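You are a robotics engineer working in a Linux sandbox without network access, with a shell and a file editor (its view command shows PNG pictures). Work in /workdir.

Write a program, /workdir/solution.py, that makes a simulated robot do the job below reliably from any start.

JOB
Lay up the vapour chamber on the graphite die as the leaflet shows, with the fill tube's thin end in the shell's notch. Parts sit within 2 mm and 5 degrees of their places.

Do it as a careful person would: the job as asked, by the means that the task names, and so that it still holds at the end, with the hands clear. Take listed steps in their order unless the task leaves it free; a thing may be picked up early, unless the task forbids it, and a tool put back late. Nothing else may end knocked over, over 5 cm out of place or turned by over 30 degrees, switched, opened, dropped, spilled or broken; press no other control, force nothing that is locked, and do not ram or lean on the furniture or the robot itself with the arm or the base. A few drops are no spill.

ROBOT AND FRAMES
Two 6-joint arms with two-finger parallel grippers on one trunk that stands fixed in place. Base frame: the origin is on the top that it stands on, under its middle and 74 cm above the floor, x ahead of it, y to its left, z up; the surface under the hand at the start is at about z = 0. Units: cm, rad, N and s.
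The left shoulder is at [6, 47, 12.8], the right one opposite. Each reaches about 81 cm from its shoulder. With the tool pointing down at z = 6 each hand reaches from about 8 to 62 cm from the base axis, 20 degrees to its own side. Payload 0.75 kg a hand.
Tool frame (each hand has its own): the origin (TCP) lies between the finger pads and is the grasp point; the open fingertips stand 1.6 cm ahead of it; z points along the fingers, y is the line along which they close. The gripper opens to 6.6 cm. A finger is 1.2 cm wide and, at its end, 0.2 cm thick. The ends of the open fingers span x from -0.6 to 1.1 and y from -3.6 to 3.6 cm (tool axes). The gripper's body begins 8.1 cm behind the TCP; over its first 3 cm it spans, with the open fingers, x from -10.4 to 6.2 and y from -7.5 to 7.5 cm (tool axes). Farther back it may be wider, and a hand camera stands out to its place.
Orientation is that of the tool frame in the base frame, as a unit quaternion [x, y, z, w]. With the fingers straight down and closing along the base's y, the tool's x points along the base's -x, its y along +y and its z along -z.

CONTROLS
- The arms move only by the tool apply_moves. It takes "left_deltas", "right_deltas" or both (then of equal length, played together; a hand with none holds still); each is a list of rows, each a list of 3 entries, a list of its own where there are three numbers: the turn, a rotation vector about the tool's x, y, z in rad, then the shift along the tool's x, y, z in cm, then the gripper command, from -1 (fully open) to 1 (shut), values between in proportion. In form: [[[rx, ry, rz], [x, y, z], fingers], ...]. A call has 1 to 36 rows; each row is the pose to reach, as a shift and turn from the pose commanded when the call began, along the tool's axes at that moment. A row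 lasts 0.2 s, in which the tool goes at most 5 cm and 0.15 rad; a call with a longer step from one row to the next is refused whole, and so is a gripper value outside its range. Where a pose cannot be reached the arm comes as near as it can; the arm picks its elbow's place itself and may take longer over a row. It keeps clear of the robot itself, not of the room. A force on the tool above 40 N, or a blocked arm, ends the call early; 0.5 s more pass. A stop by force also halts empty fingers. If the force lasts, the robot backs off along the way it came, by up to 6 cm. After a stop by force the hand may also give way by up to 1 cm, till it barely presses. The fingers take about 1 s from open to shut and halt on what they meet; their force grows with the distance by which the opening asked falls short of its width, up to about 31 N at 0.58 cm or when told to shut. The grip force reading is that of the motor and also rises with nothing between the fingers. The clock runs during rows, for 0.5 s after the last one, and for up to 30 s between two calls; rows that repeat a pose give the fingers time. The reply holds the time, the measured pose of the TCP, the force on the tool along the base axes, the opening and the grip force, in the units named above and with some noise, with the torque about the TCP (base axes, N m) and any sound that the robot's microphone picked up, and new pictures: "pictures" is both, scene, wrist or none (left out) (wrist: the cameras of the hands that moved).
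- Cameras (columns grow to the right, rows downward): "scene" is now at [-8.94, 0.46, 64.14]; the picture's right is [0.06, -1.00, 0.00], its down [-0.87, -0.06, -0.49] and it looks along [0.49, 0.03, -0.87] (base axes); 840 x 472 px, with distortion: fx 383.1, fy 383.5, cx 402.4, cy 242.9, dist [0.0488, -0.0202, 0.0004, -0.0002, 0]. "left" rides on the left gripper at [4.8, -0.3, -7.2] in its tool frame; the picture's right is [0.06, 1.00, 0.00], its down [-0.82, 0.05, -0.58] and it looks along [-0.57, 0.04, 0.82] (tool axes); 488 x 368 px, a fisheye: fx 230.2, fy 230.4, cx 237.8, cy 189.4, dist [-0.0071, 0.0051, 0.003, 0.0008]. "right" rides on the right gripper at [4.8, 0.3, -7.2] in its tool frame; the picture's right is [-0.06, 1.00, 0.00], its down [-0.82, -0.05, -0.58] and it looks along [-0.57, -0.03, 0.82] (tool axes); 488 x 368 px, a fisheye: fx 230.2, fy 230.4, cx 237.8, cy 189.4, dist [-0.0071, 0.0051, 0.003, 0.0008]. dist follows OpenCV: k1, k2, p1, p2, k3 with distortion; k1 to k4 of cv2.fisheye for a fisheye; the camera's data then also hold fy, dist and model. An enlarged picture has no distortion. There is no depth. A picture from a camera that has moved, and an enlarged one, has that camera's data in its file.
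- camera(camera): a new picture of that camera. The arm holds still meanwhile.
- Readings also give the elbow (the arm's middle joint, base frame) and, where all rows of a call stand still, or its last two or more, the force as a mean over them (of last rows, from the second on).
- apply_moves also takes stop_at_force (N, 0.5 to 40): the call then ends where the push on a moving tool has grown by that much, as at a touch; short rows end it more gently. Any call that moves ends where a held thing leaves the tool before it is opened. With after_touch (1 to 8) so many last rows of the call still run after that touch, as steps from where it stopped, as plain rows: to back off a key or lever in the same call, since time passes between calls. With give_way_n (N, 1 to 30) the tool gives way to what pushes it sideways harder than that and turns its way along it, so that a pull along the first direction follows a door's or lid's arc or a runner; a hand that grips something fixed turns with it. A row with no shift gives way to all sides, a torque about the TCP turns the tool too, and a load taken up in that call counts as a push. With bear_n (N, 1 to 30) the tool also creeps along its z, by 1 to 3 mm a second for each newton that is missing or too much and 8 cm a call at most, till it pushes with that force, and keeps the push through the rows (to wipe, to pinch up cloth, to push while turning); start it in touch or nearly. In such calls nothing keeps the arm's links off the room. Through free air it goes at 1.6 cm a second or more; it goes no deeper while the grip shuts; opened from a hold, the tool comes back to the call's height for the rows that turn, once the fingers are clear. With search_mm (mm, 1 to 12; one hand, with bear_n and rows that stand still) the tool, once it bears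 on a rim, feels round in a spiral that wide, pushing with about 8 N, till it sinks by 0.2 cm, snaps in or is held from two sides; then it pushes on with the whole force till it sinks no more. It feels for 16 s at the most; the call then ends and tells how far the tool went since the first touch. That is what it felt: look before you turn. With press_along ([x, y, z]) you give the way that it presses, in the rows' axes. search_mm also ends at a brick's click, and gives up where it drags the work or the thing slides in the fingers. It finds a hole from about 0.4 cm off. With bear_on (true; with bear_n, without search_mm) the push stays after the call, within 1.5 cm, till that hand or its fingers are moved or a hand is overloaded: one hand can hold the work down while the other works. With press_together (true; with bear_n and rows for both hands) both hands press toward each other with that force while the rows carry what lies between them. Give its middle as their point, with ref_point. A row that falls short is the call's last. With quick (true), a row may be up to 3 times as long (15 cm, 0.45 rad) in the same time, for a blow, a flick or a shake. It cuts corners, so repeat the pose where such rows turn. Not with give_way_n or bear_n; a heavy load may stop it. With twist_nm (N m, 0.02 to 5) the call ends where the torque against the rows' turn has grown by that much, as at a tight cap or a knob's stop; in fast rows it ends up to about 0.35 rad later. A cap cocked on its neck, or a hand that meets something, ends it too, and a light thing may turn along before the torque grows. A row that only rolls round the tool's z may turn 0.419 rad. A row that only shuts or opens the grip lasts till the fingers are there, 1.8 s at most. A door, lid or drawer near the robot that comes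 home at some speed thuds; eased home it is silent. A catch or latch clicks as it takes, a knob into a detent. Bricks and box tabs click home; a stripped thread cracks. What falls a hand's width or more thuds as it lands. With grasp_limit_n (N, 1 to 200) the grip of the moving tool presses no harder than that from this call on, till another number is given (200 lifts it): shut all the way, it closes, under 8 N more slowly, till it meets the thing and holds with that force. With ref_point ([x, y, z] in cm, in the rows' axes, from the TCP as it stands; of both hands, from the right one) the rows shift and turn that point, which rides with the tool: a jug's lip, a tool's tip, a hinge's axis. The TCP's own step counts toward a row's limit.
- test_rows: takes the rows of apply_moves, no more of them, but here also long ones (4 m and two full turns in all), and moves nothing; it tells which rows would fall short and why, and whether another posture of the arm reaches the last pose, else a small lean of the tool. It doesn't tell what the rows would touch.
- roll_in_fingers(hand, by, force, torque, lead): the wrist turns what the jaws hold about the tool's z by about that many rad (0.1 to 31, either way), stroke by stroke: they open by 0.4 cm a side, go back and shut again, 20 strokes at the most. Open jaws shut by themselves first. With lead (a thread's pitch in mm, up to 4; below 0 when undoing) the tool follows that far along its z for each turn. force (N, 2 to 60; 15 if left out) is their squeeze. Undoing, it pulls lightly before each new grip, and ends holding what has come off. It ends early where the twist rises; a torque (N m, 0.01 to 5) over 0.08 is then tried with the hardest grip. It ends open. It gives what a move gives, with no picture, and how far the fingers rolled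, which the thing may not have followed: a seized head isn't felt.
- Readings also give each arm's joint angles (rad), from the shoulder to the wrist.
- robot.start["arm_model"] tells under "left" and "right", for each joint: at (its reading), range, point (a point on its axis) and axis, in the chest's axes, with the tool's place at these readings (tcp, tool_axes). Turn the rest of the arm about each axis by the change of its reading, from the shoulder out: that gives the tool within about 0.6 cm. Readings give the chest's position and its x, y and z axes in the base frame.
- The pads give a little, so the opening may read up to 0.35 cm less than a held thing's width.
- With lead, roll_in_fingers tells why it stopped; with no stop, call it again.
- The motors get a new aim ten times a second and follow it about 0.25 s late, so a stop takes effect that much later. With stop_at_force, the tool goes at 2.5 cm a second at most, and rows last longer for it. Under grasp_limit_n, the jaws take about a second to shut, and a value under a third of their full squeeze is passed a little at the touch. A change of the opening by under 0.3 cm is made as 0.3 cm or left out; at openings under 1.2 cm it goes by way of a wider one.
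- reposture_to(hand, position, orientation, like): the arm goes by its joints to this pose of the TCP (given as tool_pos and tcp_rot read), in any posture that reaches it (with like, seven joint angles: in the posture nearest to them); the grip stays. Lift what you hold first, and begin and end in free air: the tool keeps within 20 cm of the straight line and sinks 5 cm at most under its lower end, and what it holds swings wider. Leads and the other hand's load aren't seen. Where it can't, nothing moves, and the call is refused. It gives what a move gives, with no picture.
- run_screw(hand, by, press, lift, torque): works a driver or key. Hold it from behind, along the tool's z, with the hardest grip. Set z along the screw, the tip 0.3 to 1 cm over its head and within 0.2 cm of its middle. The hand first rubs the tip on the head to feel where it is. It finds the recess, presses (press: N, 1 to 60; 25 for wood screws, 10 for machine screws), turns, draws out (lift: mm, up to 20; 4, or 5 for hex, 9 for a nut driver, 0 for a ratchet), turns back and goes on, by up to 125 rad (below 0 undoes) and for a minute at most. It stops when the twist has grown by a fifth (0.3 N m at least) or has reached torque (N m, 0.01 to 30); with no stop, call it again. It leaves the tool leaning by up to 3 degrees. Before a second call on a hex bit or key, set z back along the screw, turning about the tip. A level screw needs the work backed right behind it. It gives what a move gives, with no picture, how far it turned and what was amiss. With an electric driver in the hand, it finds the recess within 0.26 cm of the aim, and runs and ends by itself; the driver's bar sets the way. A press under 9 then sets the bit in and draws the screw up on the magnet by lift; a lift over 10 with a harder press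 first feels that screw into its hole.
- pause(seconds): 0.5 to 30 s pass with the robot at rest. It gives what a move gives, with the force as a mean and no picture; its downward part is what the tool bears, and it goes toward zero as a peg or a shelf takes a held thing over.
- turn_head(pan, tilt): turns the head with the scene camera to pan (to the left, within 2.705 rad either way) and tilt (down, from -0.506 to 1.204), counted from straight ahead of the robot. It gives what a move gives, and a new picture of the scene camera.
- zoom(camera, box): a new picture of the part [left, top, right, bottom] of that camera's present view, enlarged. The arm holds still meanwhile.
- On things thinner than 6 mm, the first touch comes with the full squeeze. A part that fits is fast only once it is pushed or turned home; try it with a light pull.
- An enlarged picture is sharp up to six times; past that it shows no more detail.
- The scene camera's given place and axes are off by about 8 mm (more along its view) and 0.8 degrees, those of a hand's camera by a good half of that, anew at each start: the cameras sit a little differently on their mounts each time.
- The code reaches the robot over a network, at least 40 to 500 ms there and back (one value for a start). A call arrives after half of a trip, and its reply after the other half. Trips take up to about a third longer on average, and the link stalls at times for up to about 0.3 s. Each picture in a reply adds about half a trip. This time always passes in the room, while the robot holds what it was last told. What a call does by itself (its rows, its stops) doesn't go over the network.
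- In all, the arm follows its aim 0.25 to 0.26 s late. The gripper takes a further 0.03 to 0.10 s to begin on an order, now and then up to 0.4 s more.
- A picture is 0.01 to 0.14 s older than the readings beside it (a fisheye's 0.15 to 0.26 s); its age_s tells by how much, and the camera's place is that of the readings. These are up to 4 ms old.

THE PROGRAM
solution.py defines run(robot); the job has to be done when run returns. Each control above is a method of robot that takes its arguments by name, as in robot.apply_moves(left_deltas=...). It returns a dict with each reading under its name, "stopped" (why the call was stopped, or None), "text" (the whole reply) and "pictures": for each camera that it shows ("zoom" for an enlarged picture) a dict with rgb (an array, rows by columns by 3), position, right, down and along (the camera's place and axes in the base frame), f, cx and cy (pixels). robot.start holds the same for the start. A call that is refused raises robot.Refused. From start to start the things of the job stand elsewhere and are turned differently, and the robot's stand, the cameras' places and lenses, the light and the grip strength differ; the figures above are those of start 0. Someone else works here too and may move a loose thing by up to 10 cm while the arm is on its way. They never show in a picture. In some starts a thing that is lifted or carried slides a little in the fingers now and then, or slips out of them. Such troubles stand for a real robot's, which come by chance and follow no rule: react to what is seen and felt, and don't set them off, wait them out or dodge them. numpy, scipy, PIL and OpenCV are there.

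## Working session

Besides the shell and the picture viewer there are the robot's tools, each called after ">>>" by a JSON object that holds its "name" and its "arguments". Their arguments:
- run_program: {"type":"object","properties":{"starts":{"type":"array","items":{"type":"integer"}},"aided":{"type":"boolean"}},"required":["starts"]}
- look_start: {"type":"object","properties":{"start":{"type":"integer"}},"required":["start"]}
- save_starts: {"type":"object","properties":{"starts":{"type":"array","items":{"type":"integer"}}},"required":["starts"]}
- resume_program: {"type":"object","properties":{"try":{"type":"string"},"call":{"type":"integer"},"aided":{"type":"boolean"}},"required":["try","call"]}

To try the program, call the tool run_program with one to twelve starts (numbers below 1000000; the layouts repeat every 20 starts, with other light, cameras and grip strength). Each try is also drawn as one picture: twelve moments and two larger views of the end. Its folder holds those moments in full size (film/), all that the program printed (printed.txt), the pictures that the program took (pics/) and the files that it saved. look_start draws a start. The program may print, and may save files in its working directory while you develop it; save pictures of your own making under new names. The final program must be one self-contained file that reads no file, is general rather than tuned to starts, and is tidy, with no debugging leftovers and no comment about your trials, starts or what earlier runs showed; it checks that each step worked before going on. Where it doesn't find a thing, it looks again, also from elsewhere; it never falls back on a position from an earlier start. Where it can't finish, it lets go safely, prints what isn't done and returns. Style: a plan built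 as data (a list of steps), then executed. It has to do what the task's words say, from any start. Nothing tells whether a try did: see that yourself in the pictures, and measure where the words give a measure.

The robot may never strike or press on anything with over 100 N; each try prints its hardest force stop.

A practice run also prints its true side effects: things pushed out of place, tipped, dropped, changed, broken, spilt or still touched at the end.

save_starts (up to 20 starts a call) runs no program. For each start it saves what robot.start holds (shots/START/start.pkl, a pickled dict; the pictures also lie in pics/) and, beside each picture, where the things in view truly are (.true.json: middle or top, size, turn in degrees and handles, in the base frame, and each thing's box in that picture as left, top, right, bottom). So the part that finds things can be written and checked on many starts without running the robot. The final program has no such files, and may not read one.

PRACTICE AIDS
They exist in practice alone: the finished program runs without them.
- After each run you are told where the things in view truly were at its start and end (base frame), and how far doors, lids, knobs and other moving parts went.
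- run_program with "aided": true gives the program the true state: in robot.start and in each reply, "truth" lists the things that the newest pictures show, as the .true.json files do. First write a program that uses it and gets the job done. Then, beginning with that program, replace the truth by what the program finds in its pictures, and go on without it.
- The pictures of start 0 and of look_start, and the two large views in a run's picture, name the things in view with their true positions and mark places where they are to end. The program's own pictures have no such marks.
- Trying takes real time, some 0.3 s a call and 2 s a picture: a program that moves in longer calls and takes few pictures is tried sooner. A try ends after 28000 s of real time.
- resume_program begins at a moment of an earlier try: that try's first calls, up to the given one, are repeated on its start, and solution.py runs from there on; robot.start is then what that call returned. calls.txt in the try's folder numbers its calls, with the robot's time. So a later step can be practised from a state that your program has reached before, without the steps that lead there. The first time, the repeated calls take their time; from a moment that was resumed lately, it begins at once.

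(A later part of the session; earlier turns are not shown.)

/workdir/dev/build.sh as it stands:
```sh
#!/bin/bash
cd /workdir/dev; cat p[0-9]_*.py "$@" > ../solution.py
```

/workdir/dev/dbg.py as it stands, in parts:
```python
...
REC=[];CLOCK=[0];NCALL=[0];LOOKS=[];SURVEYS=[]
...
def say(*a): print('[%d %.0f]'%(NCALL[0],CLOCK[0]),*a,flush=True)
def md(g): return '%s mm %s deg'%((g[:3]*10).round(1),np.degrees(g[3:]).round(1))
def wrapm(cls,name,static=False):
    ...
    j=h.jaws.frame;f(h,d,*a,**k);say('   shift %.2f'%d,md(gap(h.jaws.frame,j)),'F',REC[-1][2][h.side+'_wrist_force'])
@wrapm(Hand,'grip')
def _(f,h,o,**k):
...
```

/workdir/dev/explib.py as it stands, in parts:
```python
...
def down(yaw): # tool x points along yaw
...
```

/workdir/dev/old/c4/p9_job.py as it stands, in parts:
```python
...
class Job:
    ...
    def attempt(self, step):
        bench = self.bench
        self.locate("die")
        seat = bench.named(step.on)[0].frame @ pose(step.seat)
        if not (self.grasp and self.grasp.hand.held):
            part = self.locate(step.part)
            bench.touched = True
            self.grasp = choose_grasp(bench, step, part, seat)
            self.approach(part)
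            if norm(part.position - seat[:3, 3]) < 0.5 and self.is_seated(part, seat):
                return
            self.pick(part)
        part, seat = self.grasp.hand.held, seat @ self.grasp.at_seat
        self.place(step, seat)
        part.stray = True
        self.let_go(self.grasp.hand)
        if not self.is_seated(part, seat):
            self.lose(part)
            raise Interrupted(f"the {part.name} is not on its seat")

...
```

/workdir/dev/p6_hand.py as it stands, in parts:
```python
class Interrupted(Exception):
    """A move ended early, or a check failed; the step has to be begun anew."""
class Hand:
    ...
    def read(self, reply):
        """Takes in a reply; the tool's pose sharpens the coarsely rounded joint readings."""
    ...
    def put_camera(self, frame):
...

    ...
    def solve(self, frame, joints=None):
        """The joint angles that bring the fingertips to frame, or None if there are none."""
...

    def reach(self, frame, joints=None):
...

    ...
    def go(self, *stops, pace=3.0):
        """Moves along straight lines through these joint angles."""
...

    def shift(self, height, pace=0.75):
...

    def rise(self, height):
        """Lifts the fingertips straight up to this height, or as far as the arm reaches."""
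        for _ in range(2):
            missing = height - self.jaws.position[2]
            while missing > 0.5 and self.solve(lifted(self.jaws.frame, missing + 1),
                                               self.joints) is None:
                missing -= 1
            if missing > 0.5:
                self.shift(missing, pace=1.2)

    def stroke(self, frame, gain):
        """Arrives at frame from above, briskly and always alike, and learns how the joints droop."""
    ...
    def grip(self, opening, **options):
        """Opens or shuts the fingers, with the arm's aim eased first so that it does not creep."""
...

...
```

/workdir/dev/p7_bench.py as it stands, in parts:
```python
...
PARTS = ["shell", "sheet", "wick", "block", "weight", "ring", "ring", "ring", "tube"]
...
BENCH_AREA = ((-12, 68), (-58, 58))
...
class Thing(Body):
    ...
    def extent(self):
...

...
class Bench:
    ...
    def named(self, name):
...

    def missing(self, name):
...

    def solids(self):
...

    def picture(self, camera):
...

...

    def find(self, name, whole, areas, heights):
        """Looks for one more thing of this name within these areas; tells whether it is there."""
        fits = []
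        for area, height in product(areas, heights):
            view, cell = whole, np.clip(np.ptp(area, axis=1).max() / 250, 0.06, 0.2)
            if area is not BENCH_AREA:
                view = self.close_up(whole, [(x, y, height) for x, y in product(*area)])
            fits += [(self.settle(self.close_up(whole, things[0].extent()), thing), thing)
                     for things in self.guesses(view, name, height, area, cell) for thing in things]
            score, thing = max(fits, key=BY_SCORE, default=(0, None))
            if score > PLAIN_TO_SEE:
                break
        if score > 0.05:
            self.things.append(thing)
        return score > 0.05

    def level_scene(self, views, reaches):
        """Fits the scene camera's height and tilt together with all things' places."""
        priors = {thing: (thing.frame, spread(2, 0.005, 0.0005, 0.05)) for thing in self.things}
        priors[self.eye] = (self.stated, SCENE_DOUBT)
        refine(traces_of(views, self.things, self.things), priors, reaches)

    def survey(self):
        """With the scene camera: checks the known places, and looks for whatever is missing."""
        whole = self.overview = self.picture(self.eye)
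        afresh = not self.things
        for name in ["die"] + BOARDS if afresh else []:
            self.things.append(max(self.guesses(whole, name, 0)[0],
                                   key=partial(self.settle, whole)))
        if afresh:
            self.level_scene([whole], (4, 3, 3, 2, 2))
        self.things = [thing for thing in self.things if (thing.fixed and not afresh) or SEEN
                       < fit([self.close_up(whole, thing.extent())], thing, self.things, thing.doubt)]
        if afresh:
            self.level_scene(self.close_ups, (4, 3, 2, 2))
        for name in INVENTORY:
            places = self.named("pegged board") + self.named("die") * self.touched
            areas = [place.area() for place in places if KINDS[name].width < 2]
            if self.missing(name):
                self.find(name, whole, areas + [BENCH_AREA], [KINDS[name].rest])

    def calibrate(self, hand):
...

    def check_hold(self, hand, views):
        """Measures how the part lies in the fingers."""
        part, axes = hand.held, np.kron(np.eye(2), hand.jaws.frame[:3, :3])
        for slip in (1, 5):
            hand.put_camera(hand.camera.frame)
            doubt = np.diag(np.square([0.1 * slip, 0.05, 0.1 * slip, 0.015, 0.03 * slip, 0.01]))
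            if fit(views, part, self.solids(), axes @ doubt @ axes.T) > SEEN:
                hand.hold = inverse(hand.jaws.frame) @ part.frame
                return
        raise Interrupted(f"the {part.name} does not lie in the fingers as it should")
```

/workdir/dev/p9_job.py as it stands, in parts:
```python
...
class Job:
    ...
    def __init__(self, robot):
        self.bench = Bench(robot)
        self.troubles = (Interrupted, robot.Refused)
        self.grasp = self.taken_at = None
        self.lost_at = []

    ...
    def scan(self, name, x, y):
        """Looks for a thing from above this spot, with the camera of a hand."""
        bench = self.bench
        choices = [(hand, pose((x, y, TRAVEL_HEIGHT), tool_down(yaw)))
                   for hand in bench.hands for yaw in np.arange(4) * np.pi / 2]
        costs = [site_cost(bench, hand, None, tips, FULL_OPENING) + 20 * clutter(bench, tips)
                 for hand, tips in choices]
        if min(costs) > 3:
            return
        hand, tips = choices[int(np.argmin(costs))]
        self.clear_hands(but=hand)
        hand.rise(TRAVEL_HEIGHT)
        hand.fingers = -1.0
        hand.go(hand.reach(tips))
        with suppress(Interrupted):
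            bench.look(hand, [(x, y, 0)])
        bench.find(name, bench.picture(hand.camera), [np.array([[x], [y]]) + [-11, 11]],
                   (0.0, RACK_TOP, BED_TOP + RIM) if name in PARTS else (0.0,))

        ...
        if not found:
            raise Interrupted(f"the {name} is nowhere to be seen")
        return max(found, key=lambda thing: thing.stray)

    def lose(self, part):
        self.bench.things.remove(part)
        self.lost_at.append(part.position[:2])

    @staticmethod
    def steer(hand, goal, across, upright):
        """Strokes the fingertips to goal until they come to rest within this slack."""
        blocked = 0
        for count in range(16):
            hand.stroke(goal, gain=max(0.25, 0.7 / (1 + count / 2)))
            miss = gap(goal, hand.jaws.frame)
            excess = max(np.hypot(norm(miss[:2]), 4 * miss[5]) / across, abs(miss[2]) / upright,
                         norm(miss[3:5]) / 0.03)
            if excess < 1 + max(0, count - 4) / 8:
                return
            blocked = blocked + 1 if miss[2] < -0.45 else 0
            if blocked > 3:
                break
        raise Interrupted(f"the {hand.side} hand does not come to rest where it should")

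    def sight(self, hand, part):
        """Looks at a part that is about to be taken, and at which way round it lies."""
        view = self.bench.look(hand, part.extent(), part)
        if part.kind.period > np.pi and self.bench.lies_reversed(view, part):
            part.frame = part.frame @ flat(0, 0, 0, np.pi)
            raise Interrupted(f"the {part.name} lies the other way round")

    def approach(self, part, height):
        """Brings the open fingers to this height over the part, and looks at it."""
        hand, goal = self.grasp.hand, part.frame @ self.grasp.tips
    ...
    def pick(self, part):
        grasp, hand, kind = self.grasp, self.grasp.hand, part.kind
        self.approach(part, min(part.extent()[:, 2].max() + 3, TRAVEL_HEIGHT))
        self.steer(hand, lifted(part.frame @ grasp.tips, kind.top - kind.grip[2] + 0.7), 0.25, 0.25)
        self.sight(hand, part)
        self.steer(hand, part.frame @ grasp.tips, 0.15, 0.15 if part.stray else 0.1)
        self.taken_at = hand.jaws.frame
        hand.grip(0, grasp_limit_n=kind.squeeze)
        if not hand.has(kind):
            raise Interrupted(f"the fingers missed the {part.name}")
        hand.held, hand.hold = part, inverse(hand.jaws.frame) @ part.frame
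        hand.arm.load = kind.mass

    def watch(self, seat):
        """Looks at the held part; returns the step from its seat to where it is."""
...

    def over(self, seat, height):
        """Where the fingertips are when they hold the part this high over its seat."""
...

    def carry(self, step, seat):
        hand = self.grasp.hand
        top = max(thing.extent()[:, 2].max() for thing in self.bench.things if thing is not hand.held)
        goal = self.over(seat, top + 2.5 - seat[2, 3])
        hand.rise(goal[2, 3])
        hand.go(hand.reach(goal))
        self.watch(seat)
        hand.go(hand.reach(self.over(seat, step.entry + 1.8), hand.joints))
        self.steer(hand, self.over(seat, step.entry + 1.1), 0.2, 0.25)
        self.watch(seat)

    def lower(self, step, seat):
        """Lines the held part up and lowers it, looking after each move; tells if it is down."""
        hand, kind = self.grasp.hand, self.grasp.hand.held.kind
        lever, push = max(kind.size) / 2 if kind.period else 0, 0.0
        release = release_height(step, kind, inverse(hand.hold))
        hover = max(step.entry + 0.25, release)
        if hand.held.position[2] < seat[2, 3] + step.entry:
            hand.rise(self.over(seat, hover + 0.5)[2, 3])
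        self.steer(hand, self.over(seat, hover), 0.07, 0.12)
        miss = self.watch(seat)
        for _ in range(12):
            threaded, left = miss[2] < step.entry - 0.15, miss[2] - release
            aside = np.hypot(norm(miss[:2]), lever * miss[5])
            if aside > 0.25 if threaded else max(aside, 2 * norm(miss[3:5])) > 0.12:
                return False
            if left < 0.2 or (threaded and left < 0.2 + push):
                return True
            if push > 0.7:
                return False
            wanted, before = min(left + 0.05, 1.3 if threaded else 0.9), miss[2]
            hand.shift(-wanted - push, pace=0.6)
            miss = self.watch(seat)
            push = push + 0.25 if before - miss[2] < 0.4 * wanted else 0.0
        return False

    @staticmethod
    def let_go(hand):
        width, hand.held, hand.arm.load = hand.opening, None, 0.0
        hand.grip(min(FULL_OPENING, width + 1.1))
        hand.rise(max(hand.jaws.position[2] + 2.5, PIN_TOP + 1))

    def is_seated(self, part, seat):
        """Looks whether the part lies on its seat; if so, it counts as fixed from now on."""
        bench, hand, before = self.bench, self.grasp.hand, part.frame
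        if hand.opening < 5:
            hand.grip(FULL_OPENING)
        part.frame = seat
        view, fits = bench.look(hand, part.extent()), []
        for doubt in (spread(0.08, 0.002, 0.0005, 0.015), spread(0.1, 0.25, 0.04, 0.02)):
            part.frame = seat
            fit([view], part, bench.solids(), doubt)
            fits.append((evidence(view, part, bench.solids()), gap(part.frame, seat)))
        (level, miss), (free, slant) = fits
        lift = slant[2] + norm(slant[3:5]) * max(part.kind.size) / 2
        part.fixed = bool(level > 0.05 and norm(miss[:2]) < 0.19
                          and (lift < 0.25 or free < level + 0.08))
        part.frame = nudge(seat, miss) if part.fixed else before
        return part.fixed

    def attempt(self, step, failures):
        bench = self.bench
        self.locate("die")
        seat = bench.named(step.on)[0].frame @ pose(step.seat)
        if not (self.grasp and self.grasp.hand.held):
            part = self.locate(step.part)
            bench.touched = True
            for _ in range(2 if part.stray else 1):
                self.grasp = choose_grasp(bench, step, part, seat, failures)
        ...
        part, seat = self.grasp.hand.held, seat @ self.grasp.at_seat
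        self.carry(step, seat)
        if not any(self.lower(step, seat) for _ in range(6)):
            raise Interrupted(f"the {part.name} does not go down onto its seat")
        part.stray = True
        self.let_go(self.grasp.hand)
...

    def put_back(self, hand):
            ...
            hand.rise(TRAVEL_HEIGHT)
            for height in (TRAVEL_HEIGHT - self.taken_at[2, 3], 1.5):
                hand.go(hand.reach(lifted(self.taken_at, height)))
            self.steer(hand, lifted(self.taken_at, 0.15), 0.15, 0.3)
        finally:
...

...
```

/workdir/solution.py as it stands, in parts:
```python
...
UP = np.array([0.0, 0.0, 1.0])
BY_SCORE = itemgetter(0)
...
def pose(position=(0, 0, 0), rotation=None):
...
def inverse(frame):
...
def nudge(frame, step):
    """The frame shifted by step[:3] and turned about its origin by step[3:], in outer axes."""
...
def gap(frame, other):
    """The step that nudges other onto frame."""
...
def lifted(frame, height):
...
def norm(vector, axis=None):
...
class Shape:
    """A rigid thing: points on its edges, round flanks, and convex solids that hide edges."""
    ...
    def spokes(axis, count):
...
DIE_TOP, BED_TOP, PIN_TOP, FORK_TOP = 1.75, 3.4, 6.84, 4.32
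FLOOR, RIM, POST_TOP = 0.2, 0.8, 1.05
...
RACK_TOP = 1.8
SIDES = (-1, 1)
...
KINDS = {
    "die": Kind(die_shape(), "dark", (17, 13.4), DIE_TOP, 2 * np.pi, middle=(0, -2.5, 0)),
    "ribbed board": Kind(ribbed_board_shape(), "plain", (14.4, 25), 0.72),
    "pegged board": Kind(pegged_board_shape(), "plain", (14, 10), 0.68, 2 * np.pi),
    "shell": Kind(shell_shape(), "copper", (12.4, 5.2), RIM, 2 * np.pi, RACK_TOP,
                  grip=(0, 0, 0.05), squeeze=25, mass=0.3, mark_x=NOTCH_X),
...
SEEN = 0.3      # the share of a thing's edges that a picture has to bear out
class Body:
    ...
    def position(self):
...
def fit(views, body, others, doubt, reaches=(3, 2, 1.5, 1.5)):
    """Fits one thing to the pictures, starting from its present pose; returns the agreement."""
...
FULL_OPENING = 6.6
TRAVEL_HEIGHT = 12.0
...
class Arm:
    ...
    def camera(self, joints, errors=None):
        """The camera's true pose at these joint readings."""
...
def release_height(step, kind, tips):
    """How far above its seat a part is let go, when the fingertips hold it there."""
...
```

```bash
cd /workdir/dev; mkdir -p old/c5; cp p*.py dbg.py old/c5/; python - <<'EOF'
import re
def sub(f,a,b):
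    s=open(f).read();assert s.count(a)==1,(f,a,s.count(a));open(f,'w').write(s.replace(a,b))
sub('p6_hand.py','''    def rise(self, height):''','''    def wiggle(self, offset, radius=0.2):
        """Presses toward this offset while circling, which eases a part onto its pins."""
        circle = radius * Shape.spokes(UP, 8)
        self.go(*[self.reach(pose(offset + spoke) @ self.jaws.frame, self.joints)
                  for spoke in (*circle, *circle, 0)])

    def rise(self, height):''')
s=open('p9_job.py').read()
a=s.index('    @staticmethod\n    def steer');b=s.index('    def sight(')
s=s[:a]+'''    @staticmethod
    def steer(hand, goal, across, upright):
        """Strokes the fingertips to goal until they come to rest within this slack."""
        droop, short = hand.droop, []
        for count in range(16):
            hand.stroke(goal, gain=max(0.25, 0.7 / (1 + count / 2)))
            miss = gap(goal, hand.jaws.frame)
            excess = max(np.hypot(norm(miss[:2]), 4 * miss[5]) / across, abs(miss[2]) / upright,
                         norm(miss[3:5]) / 0.03)
            if excess < 1 + max(0, count - 4) / 8:
                return
            short = short[-3:] + [-miss[2]]
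            if len(short) == 4 and min(short) > 0.2 and np.ptp(short) < 0.2:
                break
        hand.droop = droop
        raise Interrupted(f"the {hand.side} hand does not come to rest where it should")

'''+s[b:]
a=s.index('    def carry(');b=s.index('    def is_seated(')
s=s[:a]+'''    def carry(self, step, seat):
        """Brings the held part over its seat, by way of a place where it does not hide the die."""
        hand = self.grasp.hand
        top = max(thing.extent()[:, 2].max() for thing in self.bench.things if thing is not hand.held)
        goal = self.over(seat, top + 2.5 - seat[2, 3])
        aside = min((pose(1.25 * k * hand.held.kind.width * goal[:3, 1]) @ goal for k in SIDES),
                    key=lambda frame: (hand.solve(frame) is None, norm(frame[:2, 3])))
        hand.rise(goal[2, 3])
        hand.go(hand.reach(aside))
        self.watch(seat)
        hand.go(*[hand.reach(self.over(seat, height), hand.joints)
                  for height in (top + 2.5 - seat[2, 3], step.entry + 1.8)])
        self.steer(hand, self.over(seat, step.entry + 1.1), 0.2, 0.25)
        self.watch(seat)
        self.drift = np.zeros(6)

    def lower(self, step, seat):
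        """Lines the held part up and lowers it, looking after each move; tells if it is down."""
        hand, kind = self.grasp.hand, self.grasp.hand.held.kind
        release = release_height(step, kind, inverse(hand.hold))
        hover, stalls = max(step.entry + 0.25, release), 0

        def aside(miss):
            return np.hypot(norm(miss[:2]), miss[5] * max(kind.size) / 2 if kind.period else 0)

        if hand.held.position[2] < seat[2, 3] + step.entry:
            hand.rise(self.over(seat, hover + 0.5)[2, 3])
        self.steer(hand, nudge(self.over(seat, hover), -self.drift), 0.07, 0.12)
        miss = self.watch(seat)
        if max(aside(miss + self.drift), 2 * norm(miss[3:5])) > 0.12:
            return False
        for count in range(12):
            threaded, left = miss[2] < step.entry - 0.15, miss[2] - release
            if left < 0.2 + 0.25 * stalls * threaded:
                return aside(miss) < (0.25 if threaded else 0.12)
            if aside(miss) > 0.3 or stalls > 3:
                return False
            before, wanted = miss, min(left + 0.05, 1.3 if threaded and not stalls else 0.9)
            if stalls or (count and aside(miss) > 0.12):
                hand.wiggle(np.r_[-miss[:2], -wanted])
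            else:
                hand.shift(-wanted, pace=0.6)
            miss = self.watch(seat)
            stalls = stalls + 1 if before[2] - miss[2] < 0.3 * wanted else 0
            if count == 0 and release < step.entry:
                self.drift[:2] = 0.6 * (miss - before)[:2]
        return False

    def place(self, step, seat):
        for tries in range(9):
            if tries % 3 == 0:
                self.carry(step, seat)
            if self.lower(step, seat):
                return
        raise Interrupted(f"the {step.part} does not go down onto its seat")

    @staticmethod
    def let_go(hand):
        width, hand.held, hand.arm.load = hand.opening, None, 0.0
        hand.grip(min(FULL_OPENING, width + 1.1))
        hand.rise(max(hand.jaws.position[2] + 2.5, PIN_TOP + 1))
        hand.grip(FULL_OPENING)

'''+s[b:]
open('p9_job.py','w').write(s)
sub('p9_job.py','''        if hand.opening < 5:
            hand.grip(FULL_OPENING)
''','')
sub('p9_job.py','''        self.carry(step, seat)
        if not any(self.lower(step, seat) for _ in range(6)):
            raise Interrupted(f"the {part.name} does not go down onto its seat")
''','''        self.place(step, seat)
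''')
sub('p9_job.py','self.grasp = self.taken_at = None','self.grasp = self.taken_from = self.drift = None')
sub('p9_job.py','self.taken_at = hand.jaws.frame','self.taken_from = part.frame')
sub('p9_job.py','''            for height in (TRAVEL_HEIGHT - self.taken_at[2, 3], 1.5):
                hand.go(hand.reach(lifted(self.taken_at, height)))
            self.steer(hand, lifted(self.taken_at, 0.15), 0.15, 0.3)''','''            for height in (TRAVEL_HEIGHT - self.taken_from[2, 3], 1.5):
                hand.go(hand.reach(self.over(self.taken_from, height)))
            self.steer(hand, self.over(self.taken_from, 0.15), 0.15, 0.3)''')
s=open('p7_bench.py').read()
a=s.index('    def check_hold(')
s=s[:a]+'''    def check_hold(self, hand, views):
        """Measures how the part lies in the fingers."""
        part, axes, fits = hand.held, np.kron(np.eye(2), hand.jaws.frame[:3, :3]), []
        for slip in (1, 4, 10):
            hand.put_camera(hand.camera.frame)
            doubt = np.diag(np.square([0.1 * slip, 0.05, 0.1 * slip, 0.015, 0.03 * slip, 0.01]))
            score = fit(views, part, self.solids(), axes @ doubt @ axes.T)
            fits.append((score - 0.01 * slip, part.frame))
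            if score > 1.5 * SEEN:
                break
        score, part.frame = max(fits, key=BY_SCORE)
        if score < SEEN:
            raise Interrupted(f"the {part.name} does not lie in the fingers as it should")
        hand.hold = inverse(hand.jaws.frame) @ part.frame
'''
open('p7_bench.py','w').write(s)
sub('p7_bench.py','''    def find(self, name, whole, areas, heights):
        """Looks for one more thing of this name within these areas; tells whether it is there."""
        fits = []
        for area, height in product(areas, heights):''','''    def find(self, name, whole, places):
        """Looks for one more thing of this name in these places: pairs of area and height."""
        fits = []
        for area, height in places:''')
sub('p7_bench.py','''            self.things.append(thing)
        return score > 0.05
''','''            self.things.append(thing)
''')
sub('p7_bench.py','''            places = self.named("pegged board") + self.named("die") * self.touched
            areas = [place.area() for place in places if KINDS[name].width < 2]
            if self.missing(name):
                self.find(name, whole, areas + [BENCH_AREA], [KINDS[name].rest])
''','''            if self.missing(name):
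                self.find(name, whole, self.places(name))
''')
sub('p7_bench.py','''    def level_scene(''','''    def places(self, name):
        """Where to look for a thing, and at what height; the whole bench comes last."""
        kind = KINDS[name]
        places = [(board.area(), kind.rest) for board in self.named("pegged board") if kind.width < 2]
        if self.touched:
            places += [(die.area(2), height) for die in self.named("die")
                       for height in (DIE_TOP, BED_TOP + RIM, PIN_TOP)]
        return places + [(BENCH_AREA, kind.rest)]

    def level_scene(''')
sub('p9_job.py','''        bench.find(name, bench.picture(hand.camera), [np.array([[x], [y]]) + [-11, 11]],
                   (0.0, RACK_TOP, BED_TOP + RIM) if name in PARTS else (0.0,))''','''        heights = (0.0, RACK_TOP, BED_TOP + RIM) if name in PARTS else (0.0,)
        bench.find(name, bench.picture(hand.camera),
                   product([np.array([[x], [y]]) + [-11, 11]], heights))''')
sub('dbg.py','''@wrapm(Hand,'grip')''','''@wrapm(Hand,'wiggle')
def _(f,h,d,*a,**k):
    j=h.jaws.frame;f(h,d,*a,**k);say('   wiggle',d,md(gap(h.jaws.frame,j)),'F',REC[-1][2][h.side+'_wrist_force'])
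@wrapm(Hand,'grip')''')
EOF
./build.sh dbg.py; python -c "import ast;ast.parse(open('/workdir/solution.py').read())"; cat ts.py | head -40
```

```text
from lk import *
import glob
# stray fit on recorded survey pictures
REC,LOOKS,SURV=pickle.load(open('../runs/013_start1/rec.pkl','rb'))
class R: start=REC[0][2]
b=Bench(R);S=SURV[-1];b.eye.frame=S['eye'];b.things=[Thing(n,f) for n,f,x in S['things'] if n!='sheet'];b.touched=True
for t,(n,f,x) in zip(b.things,[z for z in S['things'] if z[0]!='sheet']): t.fixed=x
V=[View(list(REC[i][2]['pictures'].values())[0],b.eye) for i in range(311,318)]
b.close_up=lambda w,p,margin=6: max([v for v in V if v.inside(v.pixels(p),2).all()],key=lambda v:v.focal[0])
_s=b.settle
def st(v,t):
    t0=time.time();p=t.position;s=_s(v,t);print(p,'->',t.position,np.degrees(yaw_of(t.frame)),np.degrees(tilt_of(t.frame)),s,time.time()-t0);return s
b.settle=st
print(b.find('sheet',V[0],[BENCH_AREA],[1.8]))
tr=matched(V[5],b.things,b.things);montage([overlay(V[5],tr,'',2)],1)
```

```bash
cd /workdir/dev; sed -i 's/if len(short) == 4 and min(short) > 0.2 and np.ptp(short) < 0.2:/if len(short) == 4 and min(short) > max(0.2, np.ptp(short)):/' p9_job.py; ./build.sh dbg.py; grep -n "np.ptp(short" ../solution.py
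```

```text
1431:            if len(short) == 4 and min(short) > max(0.2, np.ptp(short)):
```

>>> {"name": "run_program", "arguments": {"starts": [9,2,7,11]}}

```text
start 9: the program ran to its end; ended at 520 s after 411 calls; force stops 0; side effects: none; picture: runs/015_start9/film.png
truly, at the start (base frame, cm): milled shell middle [21.0, 28.1, 2.3], turned -62.0 degrees; holed wick middle [28.5, 32.0, 1.9], turned -62.0 degrees; sintered ring middle [22.9, 1.3, 2.0], turned -83.0 degrees; sintered ring middle [23.5, -3.2, 2.0], turned -83.0 degrees; sintered ring middle [24.0, -7.7, 2.0], turned -83.0 degrees; fill tube middle [19.5, -6.0, 2.2], turned -83.0 degrees; closing sheet middle [36.1, 36.0, 1.9], turned -62.0 degrees; pressure block middle [35.2, -15.3, 1.5], turned -51.0 degrees; ring weight middle [26.1, -26.7, 1.3], turned -99.0 degrees; ribbed board middle [28.5, 32.0, 0.9], turned -62.0 degrees; pegged board middle [20.9, -3.5, 1.1], turned -83.0 degrees; lay-up leaflet middle [59.5, 13.3, 13.3], turned -97.0 degrees
truly, at the end (base frame, cm): milled shell middle [40.0, 10.0, 3.9], turned -90.0 degrees; sintered ring middle [40.1, 12.8, 4.0], turned -113.0 degrees; sintered ring middle [40.1, 10.0, 4.0], turned -113.0 degrees; fill tube middle [35.1, 7.4, 3.9], turned -90.0 degrees; closing sheet middle [40.0, 10.0, 4.3], turned -90.0 degrees; pressure block middle [40.0, 9.9, 6.0], turned 90.0 degrees; ring weight middle [40.0, 10.0, 7.4], turned -75.0 degrees; ribbed board middle [28.5, 32.0, 0.9], turned -62.0 degrees; mesh roll middle [66.5, -46.5, 8.0], turned -105.0 degrees
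[-0.5  0.6  0.1] deg
[381 479]    stroke [ 0.   0.8 -0.7] mm [-0.1 -0.1  0.2] deg
[383 479] look r [39.68  9.33  9.92] innov [-0.7 -0.1 -0.7] mm [-0.  -0.4 -0. ] deg  die:0.64 shel:0.40 shee:0.48 bloc:0.74 weig:0.70 hold [0.9  0.01 1.2 ] d [ 0.   0.1 -0. ] mm [-0.1  0.   0. ] deg MISS [-0.6  0.7 23.7] mm [-0.1 -0.5  0.2] deg 2.9s
[384 482]    stroke [-1.1 -0.7 -2.3] mm [-0.3  0.2  0. ] deg
[385 484]    stroke [ 1.  -1.7 -4.7] mm [-0.1  0.4 -0.2] deg
[386 486]    stroke [-1.6  0.7  1.8] mm [-0.2  0.1  0.1] deg
[387 488]    stroke [-1.   0.6  3.1] mm [-0.2 -0.1 -0.1] deg
[388 490]    stroke [ 1.2 -1.  -3.5] mm [-0.1 -0.1 -0. ] deg
[389 492]    stroke [ 1.4 -0.6 -0.4] mm [-0.  -0.  -0.2] deg
[390 494]    stroke [-0.7 -1.4 -7.7] mm [-0.3  0.3 -0.1] deg
[391 496]    stroke [-1.2  0.2  0.5] mm [-0.2  0.  -0. ] deg
[392 497]    stroke [-0.5  1.3  1.3] mm [ 0.2 -0.  -0. ] deg
[393 499]    stroke [-0.   0.2 -0.5] mm [0.1 0.1 0.2] deg
[395 499] look r [39.77  9.3   9.14] innov [ 0.2  0.2 -0.2] mm [-0.4  0.4  0.2] deg  die:0.55 shel:0.56 shee:0.41 bloc:0.61 weig:0.69 hold [0.84 0.02 1.24] d [-0.6  0.1  0.4] mm [-0.3 -2.1  0.1] deg MISS [ 0.3  1.  15.8] mm [ 1.7 -0.   0.4] deg 4.3s
[396 502]    shift -0.90 [-0.3 -0.9 -6.6] mm [-0.1  0.  -0. ] deg F [4.8, 6.0, -0.2]
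[398 502] look r [39.78  9.22  8.48] innov [0.3 0.  0.1] mm [ 0.   0.2 -0.1] deg  die:0.64 shel:0.50 shee:0.40 bloc:0.57 weig:0.68 hold [0.84 0.02 1.24] d [ 0.  0. -0.] mm [-0.   0.2  0. ] deg MISS [0.3 0.1 9.2] mm [1.4 0.3 0.4] deg 3.9s
[399 504]    shift -0.97 [-0.   0.1 -8.7] mm [ 0.2 -0.2 -0.1] deg F [9.1, 14.2, 1.3]
[401 504] look r [39.78  9.23  7.62] innov [0.  0.  0.1] mm [0.4 0.  0.2] deg  shel:0.41 shee:0.49 bloc:0.60 weig:0.64 hold [0.89 0.   1.21] d [ 0.5 -0.2 -0.4] mm [ 0.6  2.  -0.2] deg MISS [ 0.3 -0.3  0.6] mm [-0.   0.3  0.3] deg 8.3s
[401 504]   lower True
[401 504] LET GO [39.73  9.12  6.13]
[403 508]    grip 6.0 -> 6.03 0.1 [-1.3 -1.3 -0.2] mm [-0.1  0.1  0. ] deg
[404 509]    shift 2.50 [ 0.2  0.8 30.7] mm [ 0.5 -0.3 -0. ] deg F [1.4, 1.2, -4.9]
[406 511]    grip 6.6 -> 6.6 0.0 [0.5 0.1 1.4] mm [ 0.  -0.2 -0. ] deg
[408 511] look r [39.8   9.26 10.93] innov [0.9 0.7 1.3] mm [ 0.2 -0.3 -0.2] deg  die:0.47 shel:0.59 shee:0.42 bloc:0.62 weig:0.22  3.0s
[408 511] VERIFY weight True | 0.20 [0.3 0.1 0. ] mm [0. 0. 0.] deg | 0.51 [ 0.3 -0.7  0.9] mm [-0.  -0.1  0. ] deg
[409 514]    shift 1.07 [-0.1 -0.5 14.3] mm [ 0.3 -0.1 -0.3] deg F [0.3, 0.2, -4.1]
The lay-up is done.
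[411 520] real 827 s

start 2: the program ran to its end; ended at 526 s after 448 calls; force stops 0; side effects: none; picture: runs/015_start2/film.png
truly, at the start (base frame, cm): milled shell middle [8.9, 24.8, 2.3], turned -85.0 degrees; holed wick middle [17.4, 25.5, 1.9], turned -85.0 degrees; sintered ring middle [18.7, -18.4, 2.0], turned -106.0 degrees; sintered ring middle [17.4, -22.8, 2.0], turned -106.0 degrees; sintered ring middle [16.1, -27.1, 2.0], turned -106.0 degrees; fill tube middle [12.7, -23.8, 2.2], turned -106.0 degrees; closing sheet middle [25.8, 26.3, 1.9], turned -85.0 degrees; pressure block middle [30.3, -34.5, 1.5], turned -90.0 degrees; ring weight middle [38.8, -12.4, 1.3], turned -90.0 degrees; lay-up leaflet middle [53.2, 7.5, 13.3], turned -89.0 degrees; ribbed board middle [17.4, 25.5, 0.9], turned -85.0 degrees; pegged board middle [14.9, -22.0, 1.1], turned -106.0 degrees
truly, at the end (base frame, cm): milled shell middle [30.0, 0.0, 3.9], turned -90.0 degrees; fill tube middle [25.0, -2.6, 3.9], turned -90.0 degrees; closing sheet middle [30.0, 0.0, 4.3], turned -90.0 degrees; pressure block middle [30.0, 0.1, 6.0], turned -90.0 degrees; ring weight middle [30.1, 0.1, 7.4], turned -135.0 degrees; ribbed board middle [17.4, 25.5, 0.9], turned -85.0 degrees; shell carton middle [54.5, 50.0, 5.5], turned -86.0 degrees; mesh roll middle [56.5, -56.5, 8.0], turned -105.0 degrees; mesh roll middle [58.0, -47.0, 8.0], turned -80.0 degrees; pegged board middle [14.9, -22.1, 1.1], turned -106.0 degrees
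. ] deg MISS [-0.3 -0.2 23.5] mm [-0.1  0.3  0.3] deg 2.6s
[421 490]    stroke [0.8 0.4 1.4] mm [ 0.1 -0.2  0.1] deg
[422 492]    stroke [ 0.6 -1.  -1.6] mm [-0.   0.2 -0. ] deg
[423 494]    stroke [-1.6  0.8 -1.6] mm [ 0. -0.  0.] deg
[424 496]    stroke [-0.1 -0.2 -0.2] mm [0.1 0.3 0.2] deg
[426 496] look r [29.15  0.58  8.94] innov [-0.2 -0.6  0.2] mm [-0.3  0.  -0.1] deg  die:0.72 shee:0.58 bloc:0.71 weig:0.66 hold [-0.15 -0.01  1.24] d [0. 0. 0.] mm [0. 0. 0.] deg MISS [-0.5 -0.9 16.5] mm [-0.2  0.3  0.1] deg 2.7s
[427 498]    shift -0.90 [ 1.1  1.2 -6.1] mm [ 0.4 -0.4  0. ] deg F [3.8, 7.6, -0.9]
[429 498] look r [29.24  0.65  8.38] innov [-0.2 -0.5  0.5] mm [-0.1  0.1 -0. ] deg  die:0.76 shee:0.27 bloc:0.72 weig:0.65 hold [-0.15 -0.01  1.24] d [-0. -0. -0.] mm [ 0. -0.  0.] deg MISS [ 0.6 -0.1 10.9] mm [ 0.1 -0.1  0.1] deg 4.0s
[430 501]    shift -1.14 [ 0.7  0.9 -6.1] mm [ 0.4 -0.3  0. ] deg F [1.5, 1.9, 1.5]
[432 501] look r [29.34  0.77  7.62] innov [ 0.2  0.3 -1.6] mm [0.4 0.3 0. ] deg  die:0.69 shee:0.77 bloc:0.46 weig:0.65 hold [-0.16 -0.01  1.24] d [-0.  0.  0.] mm [-0. -0. -0.] deg MISS [1.5 1.3 3.3] mm [ 0.9 -0.   0.1] deg 5.7s
[433 506]    wiggle [-0.15 -0.13 -0.38] [-0.   0.1  2.3] mm [ 0.4 -0.3  0. ] deg F [3.6, 6.4, -3.2]
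[435 506] look r [29.32  0.76  7.87] innov [-0.2 -0.2  0.1] mm [-0.  -0.1  0.1] deg  die:0.67 shee:0.39 bloc:0.53 weig:0.65 hold [-0.15 -0.01  1.24] d [ 0.1 -0.  -0. ] mm [0.1 0.3 0. ] deg MISS [1.4 1.2 5.8] mm [ 1.  -0.4  0.2] deg 3.1s
[436 511]    wiggle [-0.14 -0.12 -0.63] [-0.3  0.5 -4.9] mm [ 0.3 -0.2  0. ] deg F [8.4, 15.4, -1.7]
[438 511] look r [29.29  0.8   7.32] innov [-0.  -0.  -0.6] mm [-0.2  0.1 -0.1] deg  die:0.47 shee:0.38 bloc:0.51 weig:0.64 hold [-0.12 -0.01  1.24] d [ 0.3 -0.  -0. ] mm [ 0.1  0.9 -0. ] deg MISS [1.  1.4 0.3] mm [ 0.3 -0.2  0.2] deg 3.4s
[438 511]   lower True
[438 511] LET GO [29.34  0.93  6.08]
[440 515]    grip 6.0 -> 6.01 0.0 [-0.2 -0.3  1.5] mm [ 0.2 -0.1 -0.1] deg
[441 516]    shift 2.50 [ 1.6  1.2 29.1] mm [ 0.6 -0.5 -0. ] deg F [-0.1, -0.2, -6.2]
[443 518]    grip 6.6 -> 6.6 0.1 [0.2 0.6 1.5] mm [ 0.2 -0.1  0. ] deg
[445 518] look r [29.48  1.05 10.55] innov [0.4 0.9 0.3] mm [ 0.3 -0.5  0.1] deg  die:0.65 shee:0.56 bloc:0.23 weig:0.11  2.1s
[445 518] VERIFY weight True | 0.47 [0.9 0.9 0. ] mm [ 0. -0. -0.] deg | 0.48 [0.9 0.9 0.1] mm [ 0.1 -0.  -0. ] deg
[446 521]    shift 1.45 [ 1.1  1.7 17.4] mm [ 0.5 -0.2 -0. ] deg F [0.3, 0.1, -4.5]
The lay-up is done.
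[448 526] real 864 s

start 7: the program ran to its end; ended at 572 s after 399 calls; force stops 0; side effects: none; picture: runs/015_start7/film.png
truly, at the start (base frame, cm): milled shell middle [-0.1, 15.6, 2.3], turned -96.0 degrees; holed wick middle [8.3, 14.6, 1.9], turned -96.0 degrees; sintered ring middle [13.5, -24.2, 2.0], turned -128.0 degrees; sintered ring middle [10.7, -27.7, 2.0], turned -128.0 degrees; sintered ring middle [7.9, -31.3, 2.0], turned -128.0 degrees; fill tube middle [5.9, -26.9, 2.2], turned -128.0 degrees; closing sheet middle [16.8, 13.7, 1.9], turned -96.0 degrees; pressure block middle [31.6, -32.9, 1.5], turned 65.0 degrees; ring weight middle [34.0, -6.9, 1.3], turned -144.0 degrees; lay-up leaflet middle [48.9, -5.0, 13.3], turned -90.0 degrees; mesh roll middle [53.0, -52.0, 8.0], turned -80.0 degrees; ribbed board middle [8.3, 14.6, 0.9], turned -96.0 degrees; mesh roll middle [51.5, -61.5, 8.0], turned -105.0 degrees; pegged board middle [8.6, -26.1, 1.1], turned -128.0 degrees
truly, at the end (base frame, cm): milled shell middle [25.0, -5.0, 3.9], turned -90.0 degrees; sintered ring middle [25.1, -7.7, 4.0], turned -135.0 degrees; fill tube middle [20.1, -7.6, 3.9], turned -90.0 degrees; closing sheet middle [25.0, -5.0, 4.3], turned 90.0 degrees; pressure block middle [25.0, -5.0, 6.0], turned -90.0 degrees; ring weight middle [25.0, -5.0, 7.4], turned 126.0 degrees; shell carton middle [49.5, 45.0, 5.5], turned -86.0 degrees; mesh roll middle [53.0, -52.0, 8.0], turned -80.0 degrees; mesh roll middle [51.5, -61.5, 8.0], turned -105.0 degrees; pegged board middle [8.6, -26.1, 1.1], turned -128.0 degrees
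mm [-0.2  0.2 -0. ] deg F [-3.3, -5.2, -8.6]
[372 532] look r [19.48 -2.09 10.34] innov [ 1.6 -0.1  1.6] mm [-0.2 -0.7 -0.2] deg  die:0.64 shel:0.29 shee:0.18 bloc:0.60 weig:0.62 tube:0.51 hold [-0.01 -0.    1.32] d [ 0.3 -1.2  1. ] mm [ 0.3 -0.  -0. ] deg MISS [-57.7  22.8  29.8] mm [-1.4 -0.6  0.2] deg 4.1s
[374 537]    stroke [-0.8 -2.2 -4.8] mm [-0.7  0.4 -0.2] deg
[375 539]    stroke [ 0.2 -0.6 -1. ] mm [-0.3 -0.1 -0. ] deg
[377 539] look r [25.25 -4.47  9.83] innov [-0.2 -0.   0.6] mm [0.1 0.6 0.2] deg  die:0.77 shel:0.68 shee:0.58 bloc:0.39 weig:0.62 hold [-0.02  0.    1.32] d [-0.1  0.   0.1] mm [ 0.  -0.1  0. ] deg MISS [-0.2 -0.5 24.5] mm [-0.1  0.4  0.2] deg 3.9s
[378 543]    stroke [ 0.3 -0.9 -0.1] mm [0.  0.  0.2] deg
[379 545]    stroke [0.1 0.9 0.1] mm [-0.1 -0.1  0.2] deg
[380 547]    stroke [-0.6  0.4 -0.8] mm [-0.1  0.2 -0.2] deg
[381 549]    stroke [ 0.1 -0.3 -0.3] mm [-0.   0.1 -0.1] deg
[383 549] look r [25.28 -4.46  8.99] innov [ 0.1 -0.1 -0. ] mm [-0.  -0.1 -0. ] deg  die:0.72 shel:0.70 shee:0.61 bloc:0.54 weig:0.63 hold [-0.02  0.    1.32] d [ 0.  0. -0.] mm [-0.  0.  0.] deg MISS [ 0.2 -0.4 16.2] mm [-0.1  0.1 -0.1] deg 3.0s
[384 552]    shift -0.90 [ 0.2  0.9 -8.4] mm [0.  0.  0.1] deg F [0.0, 0.6, 0.7]
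[386 552] look r [25.33 -4.36  8.08] innov [ 0.4  0.1 -0.7] mm [ 0.4  0.2 -0. ] deg  die:0.71 shel:0.71 shee:0.37 bloc:0.55 weig:0.61 hold [-0.02  0.    1.32] d [0. 0. 0.] mm [-0.1  0.  -0. ] deg MISS [0.7 0.7 7.1] mm [ 0.3  0.4 -0. ] deg 6.8s
[387 555]    shift -0.76 [-0.1 -0.1 -6.3] mm [ 0.   0.1 -0. ] deg F [0.1, -0.2, 0.5]
[389 555] look r [25.33 -4.36  7.43] innov [ 0.1  0.1 -0.2] mm [-0.  -0.   0.1] deg  die:0.72 shel:0.71 shee:0.38 bloc:0.51 weig:0.63 hold [-0.01  0.    1.32] d [ 0.1 -0.  -0. ] mm [-0.   0.1  0. ] deg MISS [0.6 0.6 0.6] mm [0.3 0.5 0. ] deg 8.4s
[389 555]   lower True
[389 555] LET GO [25.33 -4.34  6.11]
[391 560]    grip 6.1 -> 6.06 0.0 [-0.2  0.2  1.3] mm [ 0.1 -0.   0. ] deg
[392 561]    shift 2.50 [ 1.   1.5 29.1] mm [ 0.4 -0.2 -0. ] deg F [0.3, 0.8, -5.6]
[394 563]    grip 6.6 -> 6.56 0.1 [0.4 0.7 1.1] mm [ 0.2 -0.1 -0. ] deg
[396 563] look r [25.43 -4.12 10.61] innov [-0.2  0.   0.3] mm [-0.2 -0.2  0. ] deg  die:0.67 shel:0.65 shee:0.51 bloc:0.31 weig:0.25  2.4s
[396 563] VERIFY weight True | 0.35 [ 0.2 -0.5  0. ] mm [ 0. -0.  0.] deg | 0.44 [ 0.1 -0.4  0.3] mm [0.4 0.  0. ] deg
[397 567]    shift 1.39 [ 1.   2.  16.9] mm [ 0.3 -0.2 -0. ] deg F [0.8, 1.1, -4.7]
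The lay-up is done.
[399 572] real 922 s

start 11: the program ran to its end; ended at 586 s after 380 calls; force stops 0; side effects: none; picture: runs/015_start11/film.png
truly, at the start (base frame, cm): milled shell middle [6.4, 27.0, 2.3], turned -94.0 degrees; holed wick middle [14.9, 26.4, 1.9], turned -94.0 degrees; sintered ring middle [16.3, -17.4, 2.0], turned -96.0 degrees; sintered ring middle [15.8, -21.9, 2.0], turned -96.0 degrees; sintered ring middle [15.3, -26.4, 2.0], turned -96.0 degrees; fill tube middle [11.4, -23.7, 2.2], turned -96.0 degrees; closing sheet middle [23.3, 25.7, 1.9], turned -94.0 degrees; pressure block middle [1.3, -16.8, 1.5], turned 67.0 degrees; ring weight middle [25.2, -16.4, 1.3], turned 89.0 degrees; lay-up leaflet middle [40.7, -1.1, 13.3], turned -94.0 degrees; pegged board middle [13.2, -21.6, 1.1], turned -96.0 degrees; ribbed board middle [14.9, 26.4, 0.9], turned -94.0 degrees; mesh roll middle [48.0, -47.0, 8.0], turned -80.0 degrees; shell carton middle [44.5, 50.0, 5.5], turned -86.0 degrees
truly, at the end (base frame, cm): milled shell middle [20.0, 0.0, 3.9], turned -90.0 degrees; sintered ring middle [20.0, 2.8, 4.0], turned -89.0 degrees; fill tube middle [15.0, -2.6, 3.9], turned -90.0 degrees; closing sheet middle [20.0, 0.0, 4.3], turned -90.0 degrees; pressure block middle [20.0, 0.1, 6.0], turned -90.0 degrees; ring weight middle [20.0, 0.0, 7.4], turned 22.0 degrees; shell carton middle [44.5, 50.0, 5.5], turned -86.0 degrees; mesh roll middle [48.0, -47.0, 8.0], turned -80.0 degrees; mesh roll middle [46.5, -56.5, 8.0], turned -105.0 degrees; ribbed board middle [14.9, 26.4, 0.9], turned -94.0 degrees; pegged board middle [13.2, -21.7, 1.1], turned -96.0 degrees
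 peg [19.64  0.17  6.07]
[351 540]    shift 9.96 [ 0.7 -0.5 95.7] mm [-0.7  0.4 -0.1] deg F [1.0, 0.1, -10.0]
[354 543] look r [13.56  2.65 10.81] innov [-1.1  1.7 -0.8] mm [-0.  -0.4 -0. ] deg  die:0.64 shel:0.36 shee:0.28 bloc:0.64 weig:0.66 tube:0.70 hold [-0.01 -0.01  1.28] d [0.3 0.7 0.4] mm [ 0.  0. -0.] deg MISS [-60.6  24.8  34.6] mm [-0.4 -0.3  0.3] deg 4.6s
[356 549]    stroke [-1.  -0.8 -1.9] mm [-0.5  0.1  0.2] deg
[358 549] look r [19.57  0.04  9.69] innov [ 0.5 -0.5  0.3] mm [ 0.2  0.3 -0.1] deg  die:0.81 shel:0.65 shee:0.65 bloc:0.49 weig:0.64 hold [-0.02 -0.    1.28] d [-0.1  0.   0. ] mm [ 0.  -0.2  0. ] deg MISS [-0.6 -1.2 23.4] mm [-0.2  0.2  0.1] deg 4.2s
[359 553]    stroke [-0.2 -1.1 -2.6] mm [-0.1 -0.1  0. ] deg
[360 556]    stroke [0.2 0.9 0.8] mm [-0.1 -0.  -0. ] deg
[361 558]    stroke [ 0.3  0.2 -1.2] mm [-0.1  0.2 -0.2] deg
[362 560]    stroke [-0.3  0.6 -0.8] mm [-0.1  0.  -0.1] deg
[364 560] look r [19.59  0.16  8.81] innov [-0.1 -0.6 -1.1] mm [-0.2  0.1  0.1] deg  die:0.69 shel:0.69 shee:0.59 bloc:0.58 weig:0.66 hold [-0.02 -0.    1.28] d [ 0.   0.  -0.1] mm [-0.  0. -0.] deg MISS [-0.4 -0.  14.6] mm [-0.3  0.1 -0.1] deg 4.5s
[365 564]    shift -0.90 [ 0.2 -0.  -7.8] mm [ 0.2 -0.  -0. ] deg F [0.0, 2.2, 0.7]
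[367 564] look r [19.65  0.21  8.08] innov [0.3 0.6 0.5] mm [0.  0.  0.1] deg  die:0.69 shel:0.68 shee:0.51 bloc:0.60 weig:0.60 hold [-0.02  0.    1.27] d [ 0.  0. -0.] mm [-0.  0. -0.] deg MISS [0.1 0.5 7.4] mm [-0.1  0.1  0. ] deg 4.6s
[368 567]    shift -0.79 [-0.  -0.  -6.5] mm [ 0.2 -0.   0. ] deg F [0.1, 1.3, 0.2]
[370 567] look r [19.66  0.22  7.5 ] innov [0.1 0.1 0.7] mm [0.  0.1 0. ] deg  die:0.70 shel:0.66 shee:0.41 bloc:0.58 weig:0.57 hold [-0.02  0.    1.27] d [-0.  0.  0.] mm [-0.1 -0.  -0. ] deg MISS [0.2 0.7 1.6] mm [0.2 0.2 0. ] deg 10.6s
[370 567]   lower True
[370 567] LET GO [19.66  0.24  6.23]
[372 572]    grip 5.9 -> 5.89 0.1 [-0.4 -0.7 -0.2] mm [-0.1  0.1 -0. ] deg
[373 574]    shift 2.50 [ 0.7  0.3 26.9] mm [ 0.2 -0.1 -0. ] deg F [-0.1, 0.5, -5.8]
[375 576]    grip 6.6 -> 6.59 0.0 [-0.3  0.2  0.7] mm [0.1 0.1 0. ] deg
[377 576] look r [19.66  0.21 10.28] innov [-0.   0.1  0.3] mm [ 0.1  0.2 -0.1] deg  die:0.55 shel:0.71 shee:0.51 bloc:0.30 weig:0.22  2.5s
[377 576] VERIFY weight True | 0.31 [ 0.3 -0.6  0. ] mm [ 0. -0.  0.] deg | 0.41 [ 0.1 -0.5  0.4] mm [ 0.3  0.2 -0. ] deg
[378 580]    shift 1.72 [ 0.5 -0.  20. ] mm [ 0.3 -0.2 -0. ] deg F [-0.1, 0.8, -5.8]
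The lay-up is done.
[380 586] real 878 s
```

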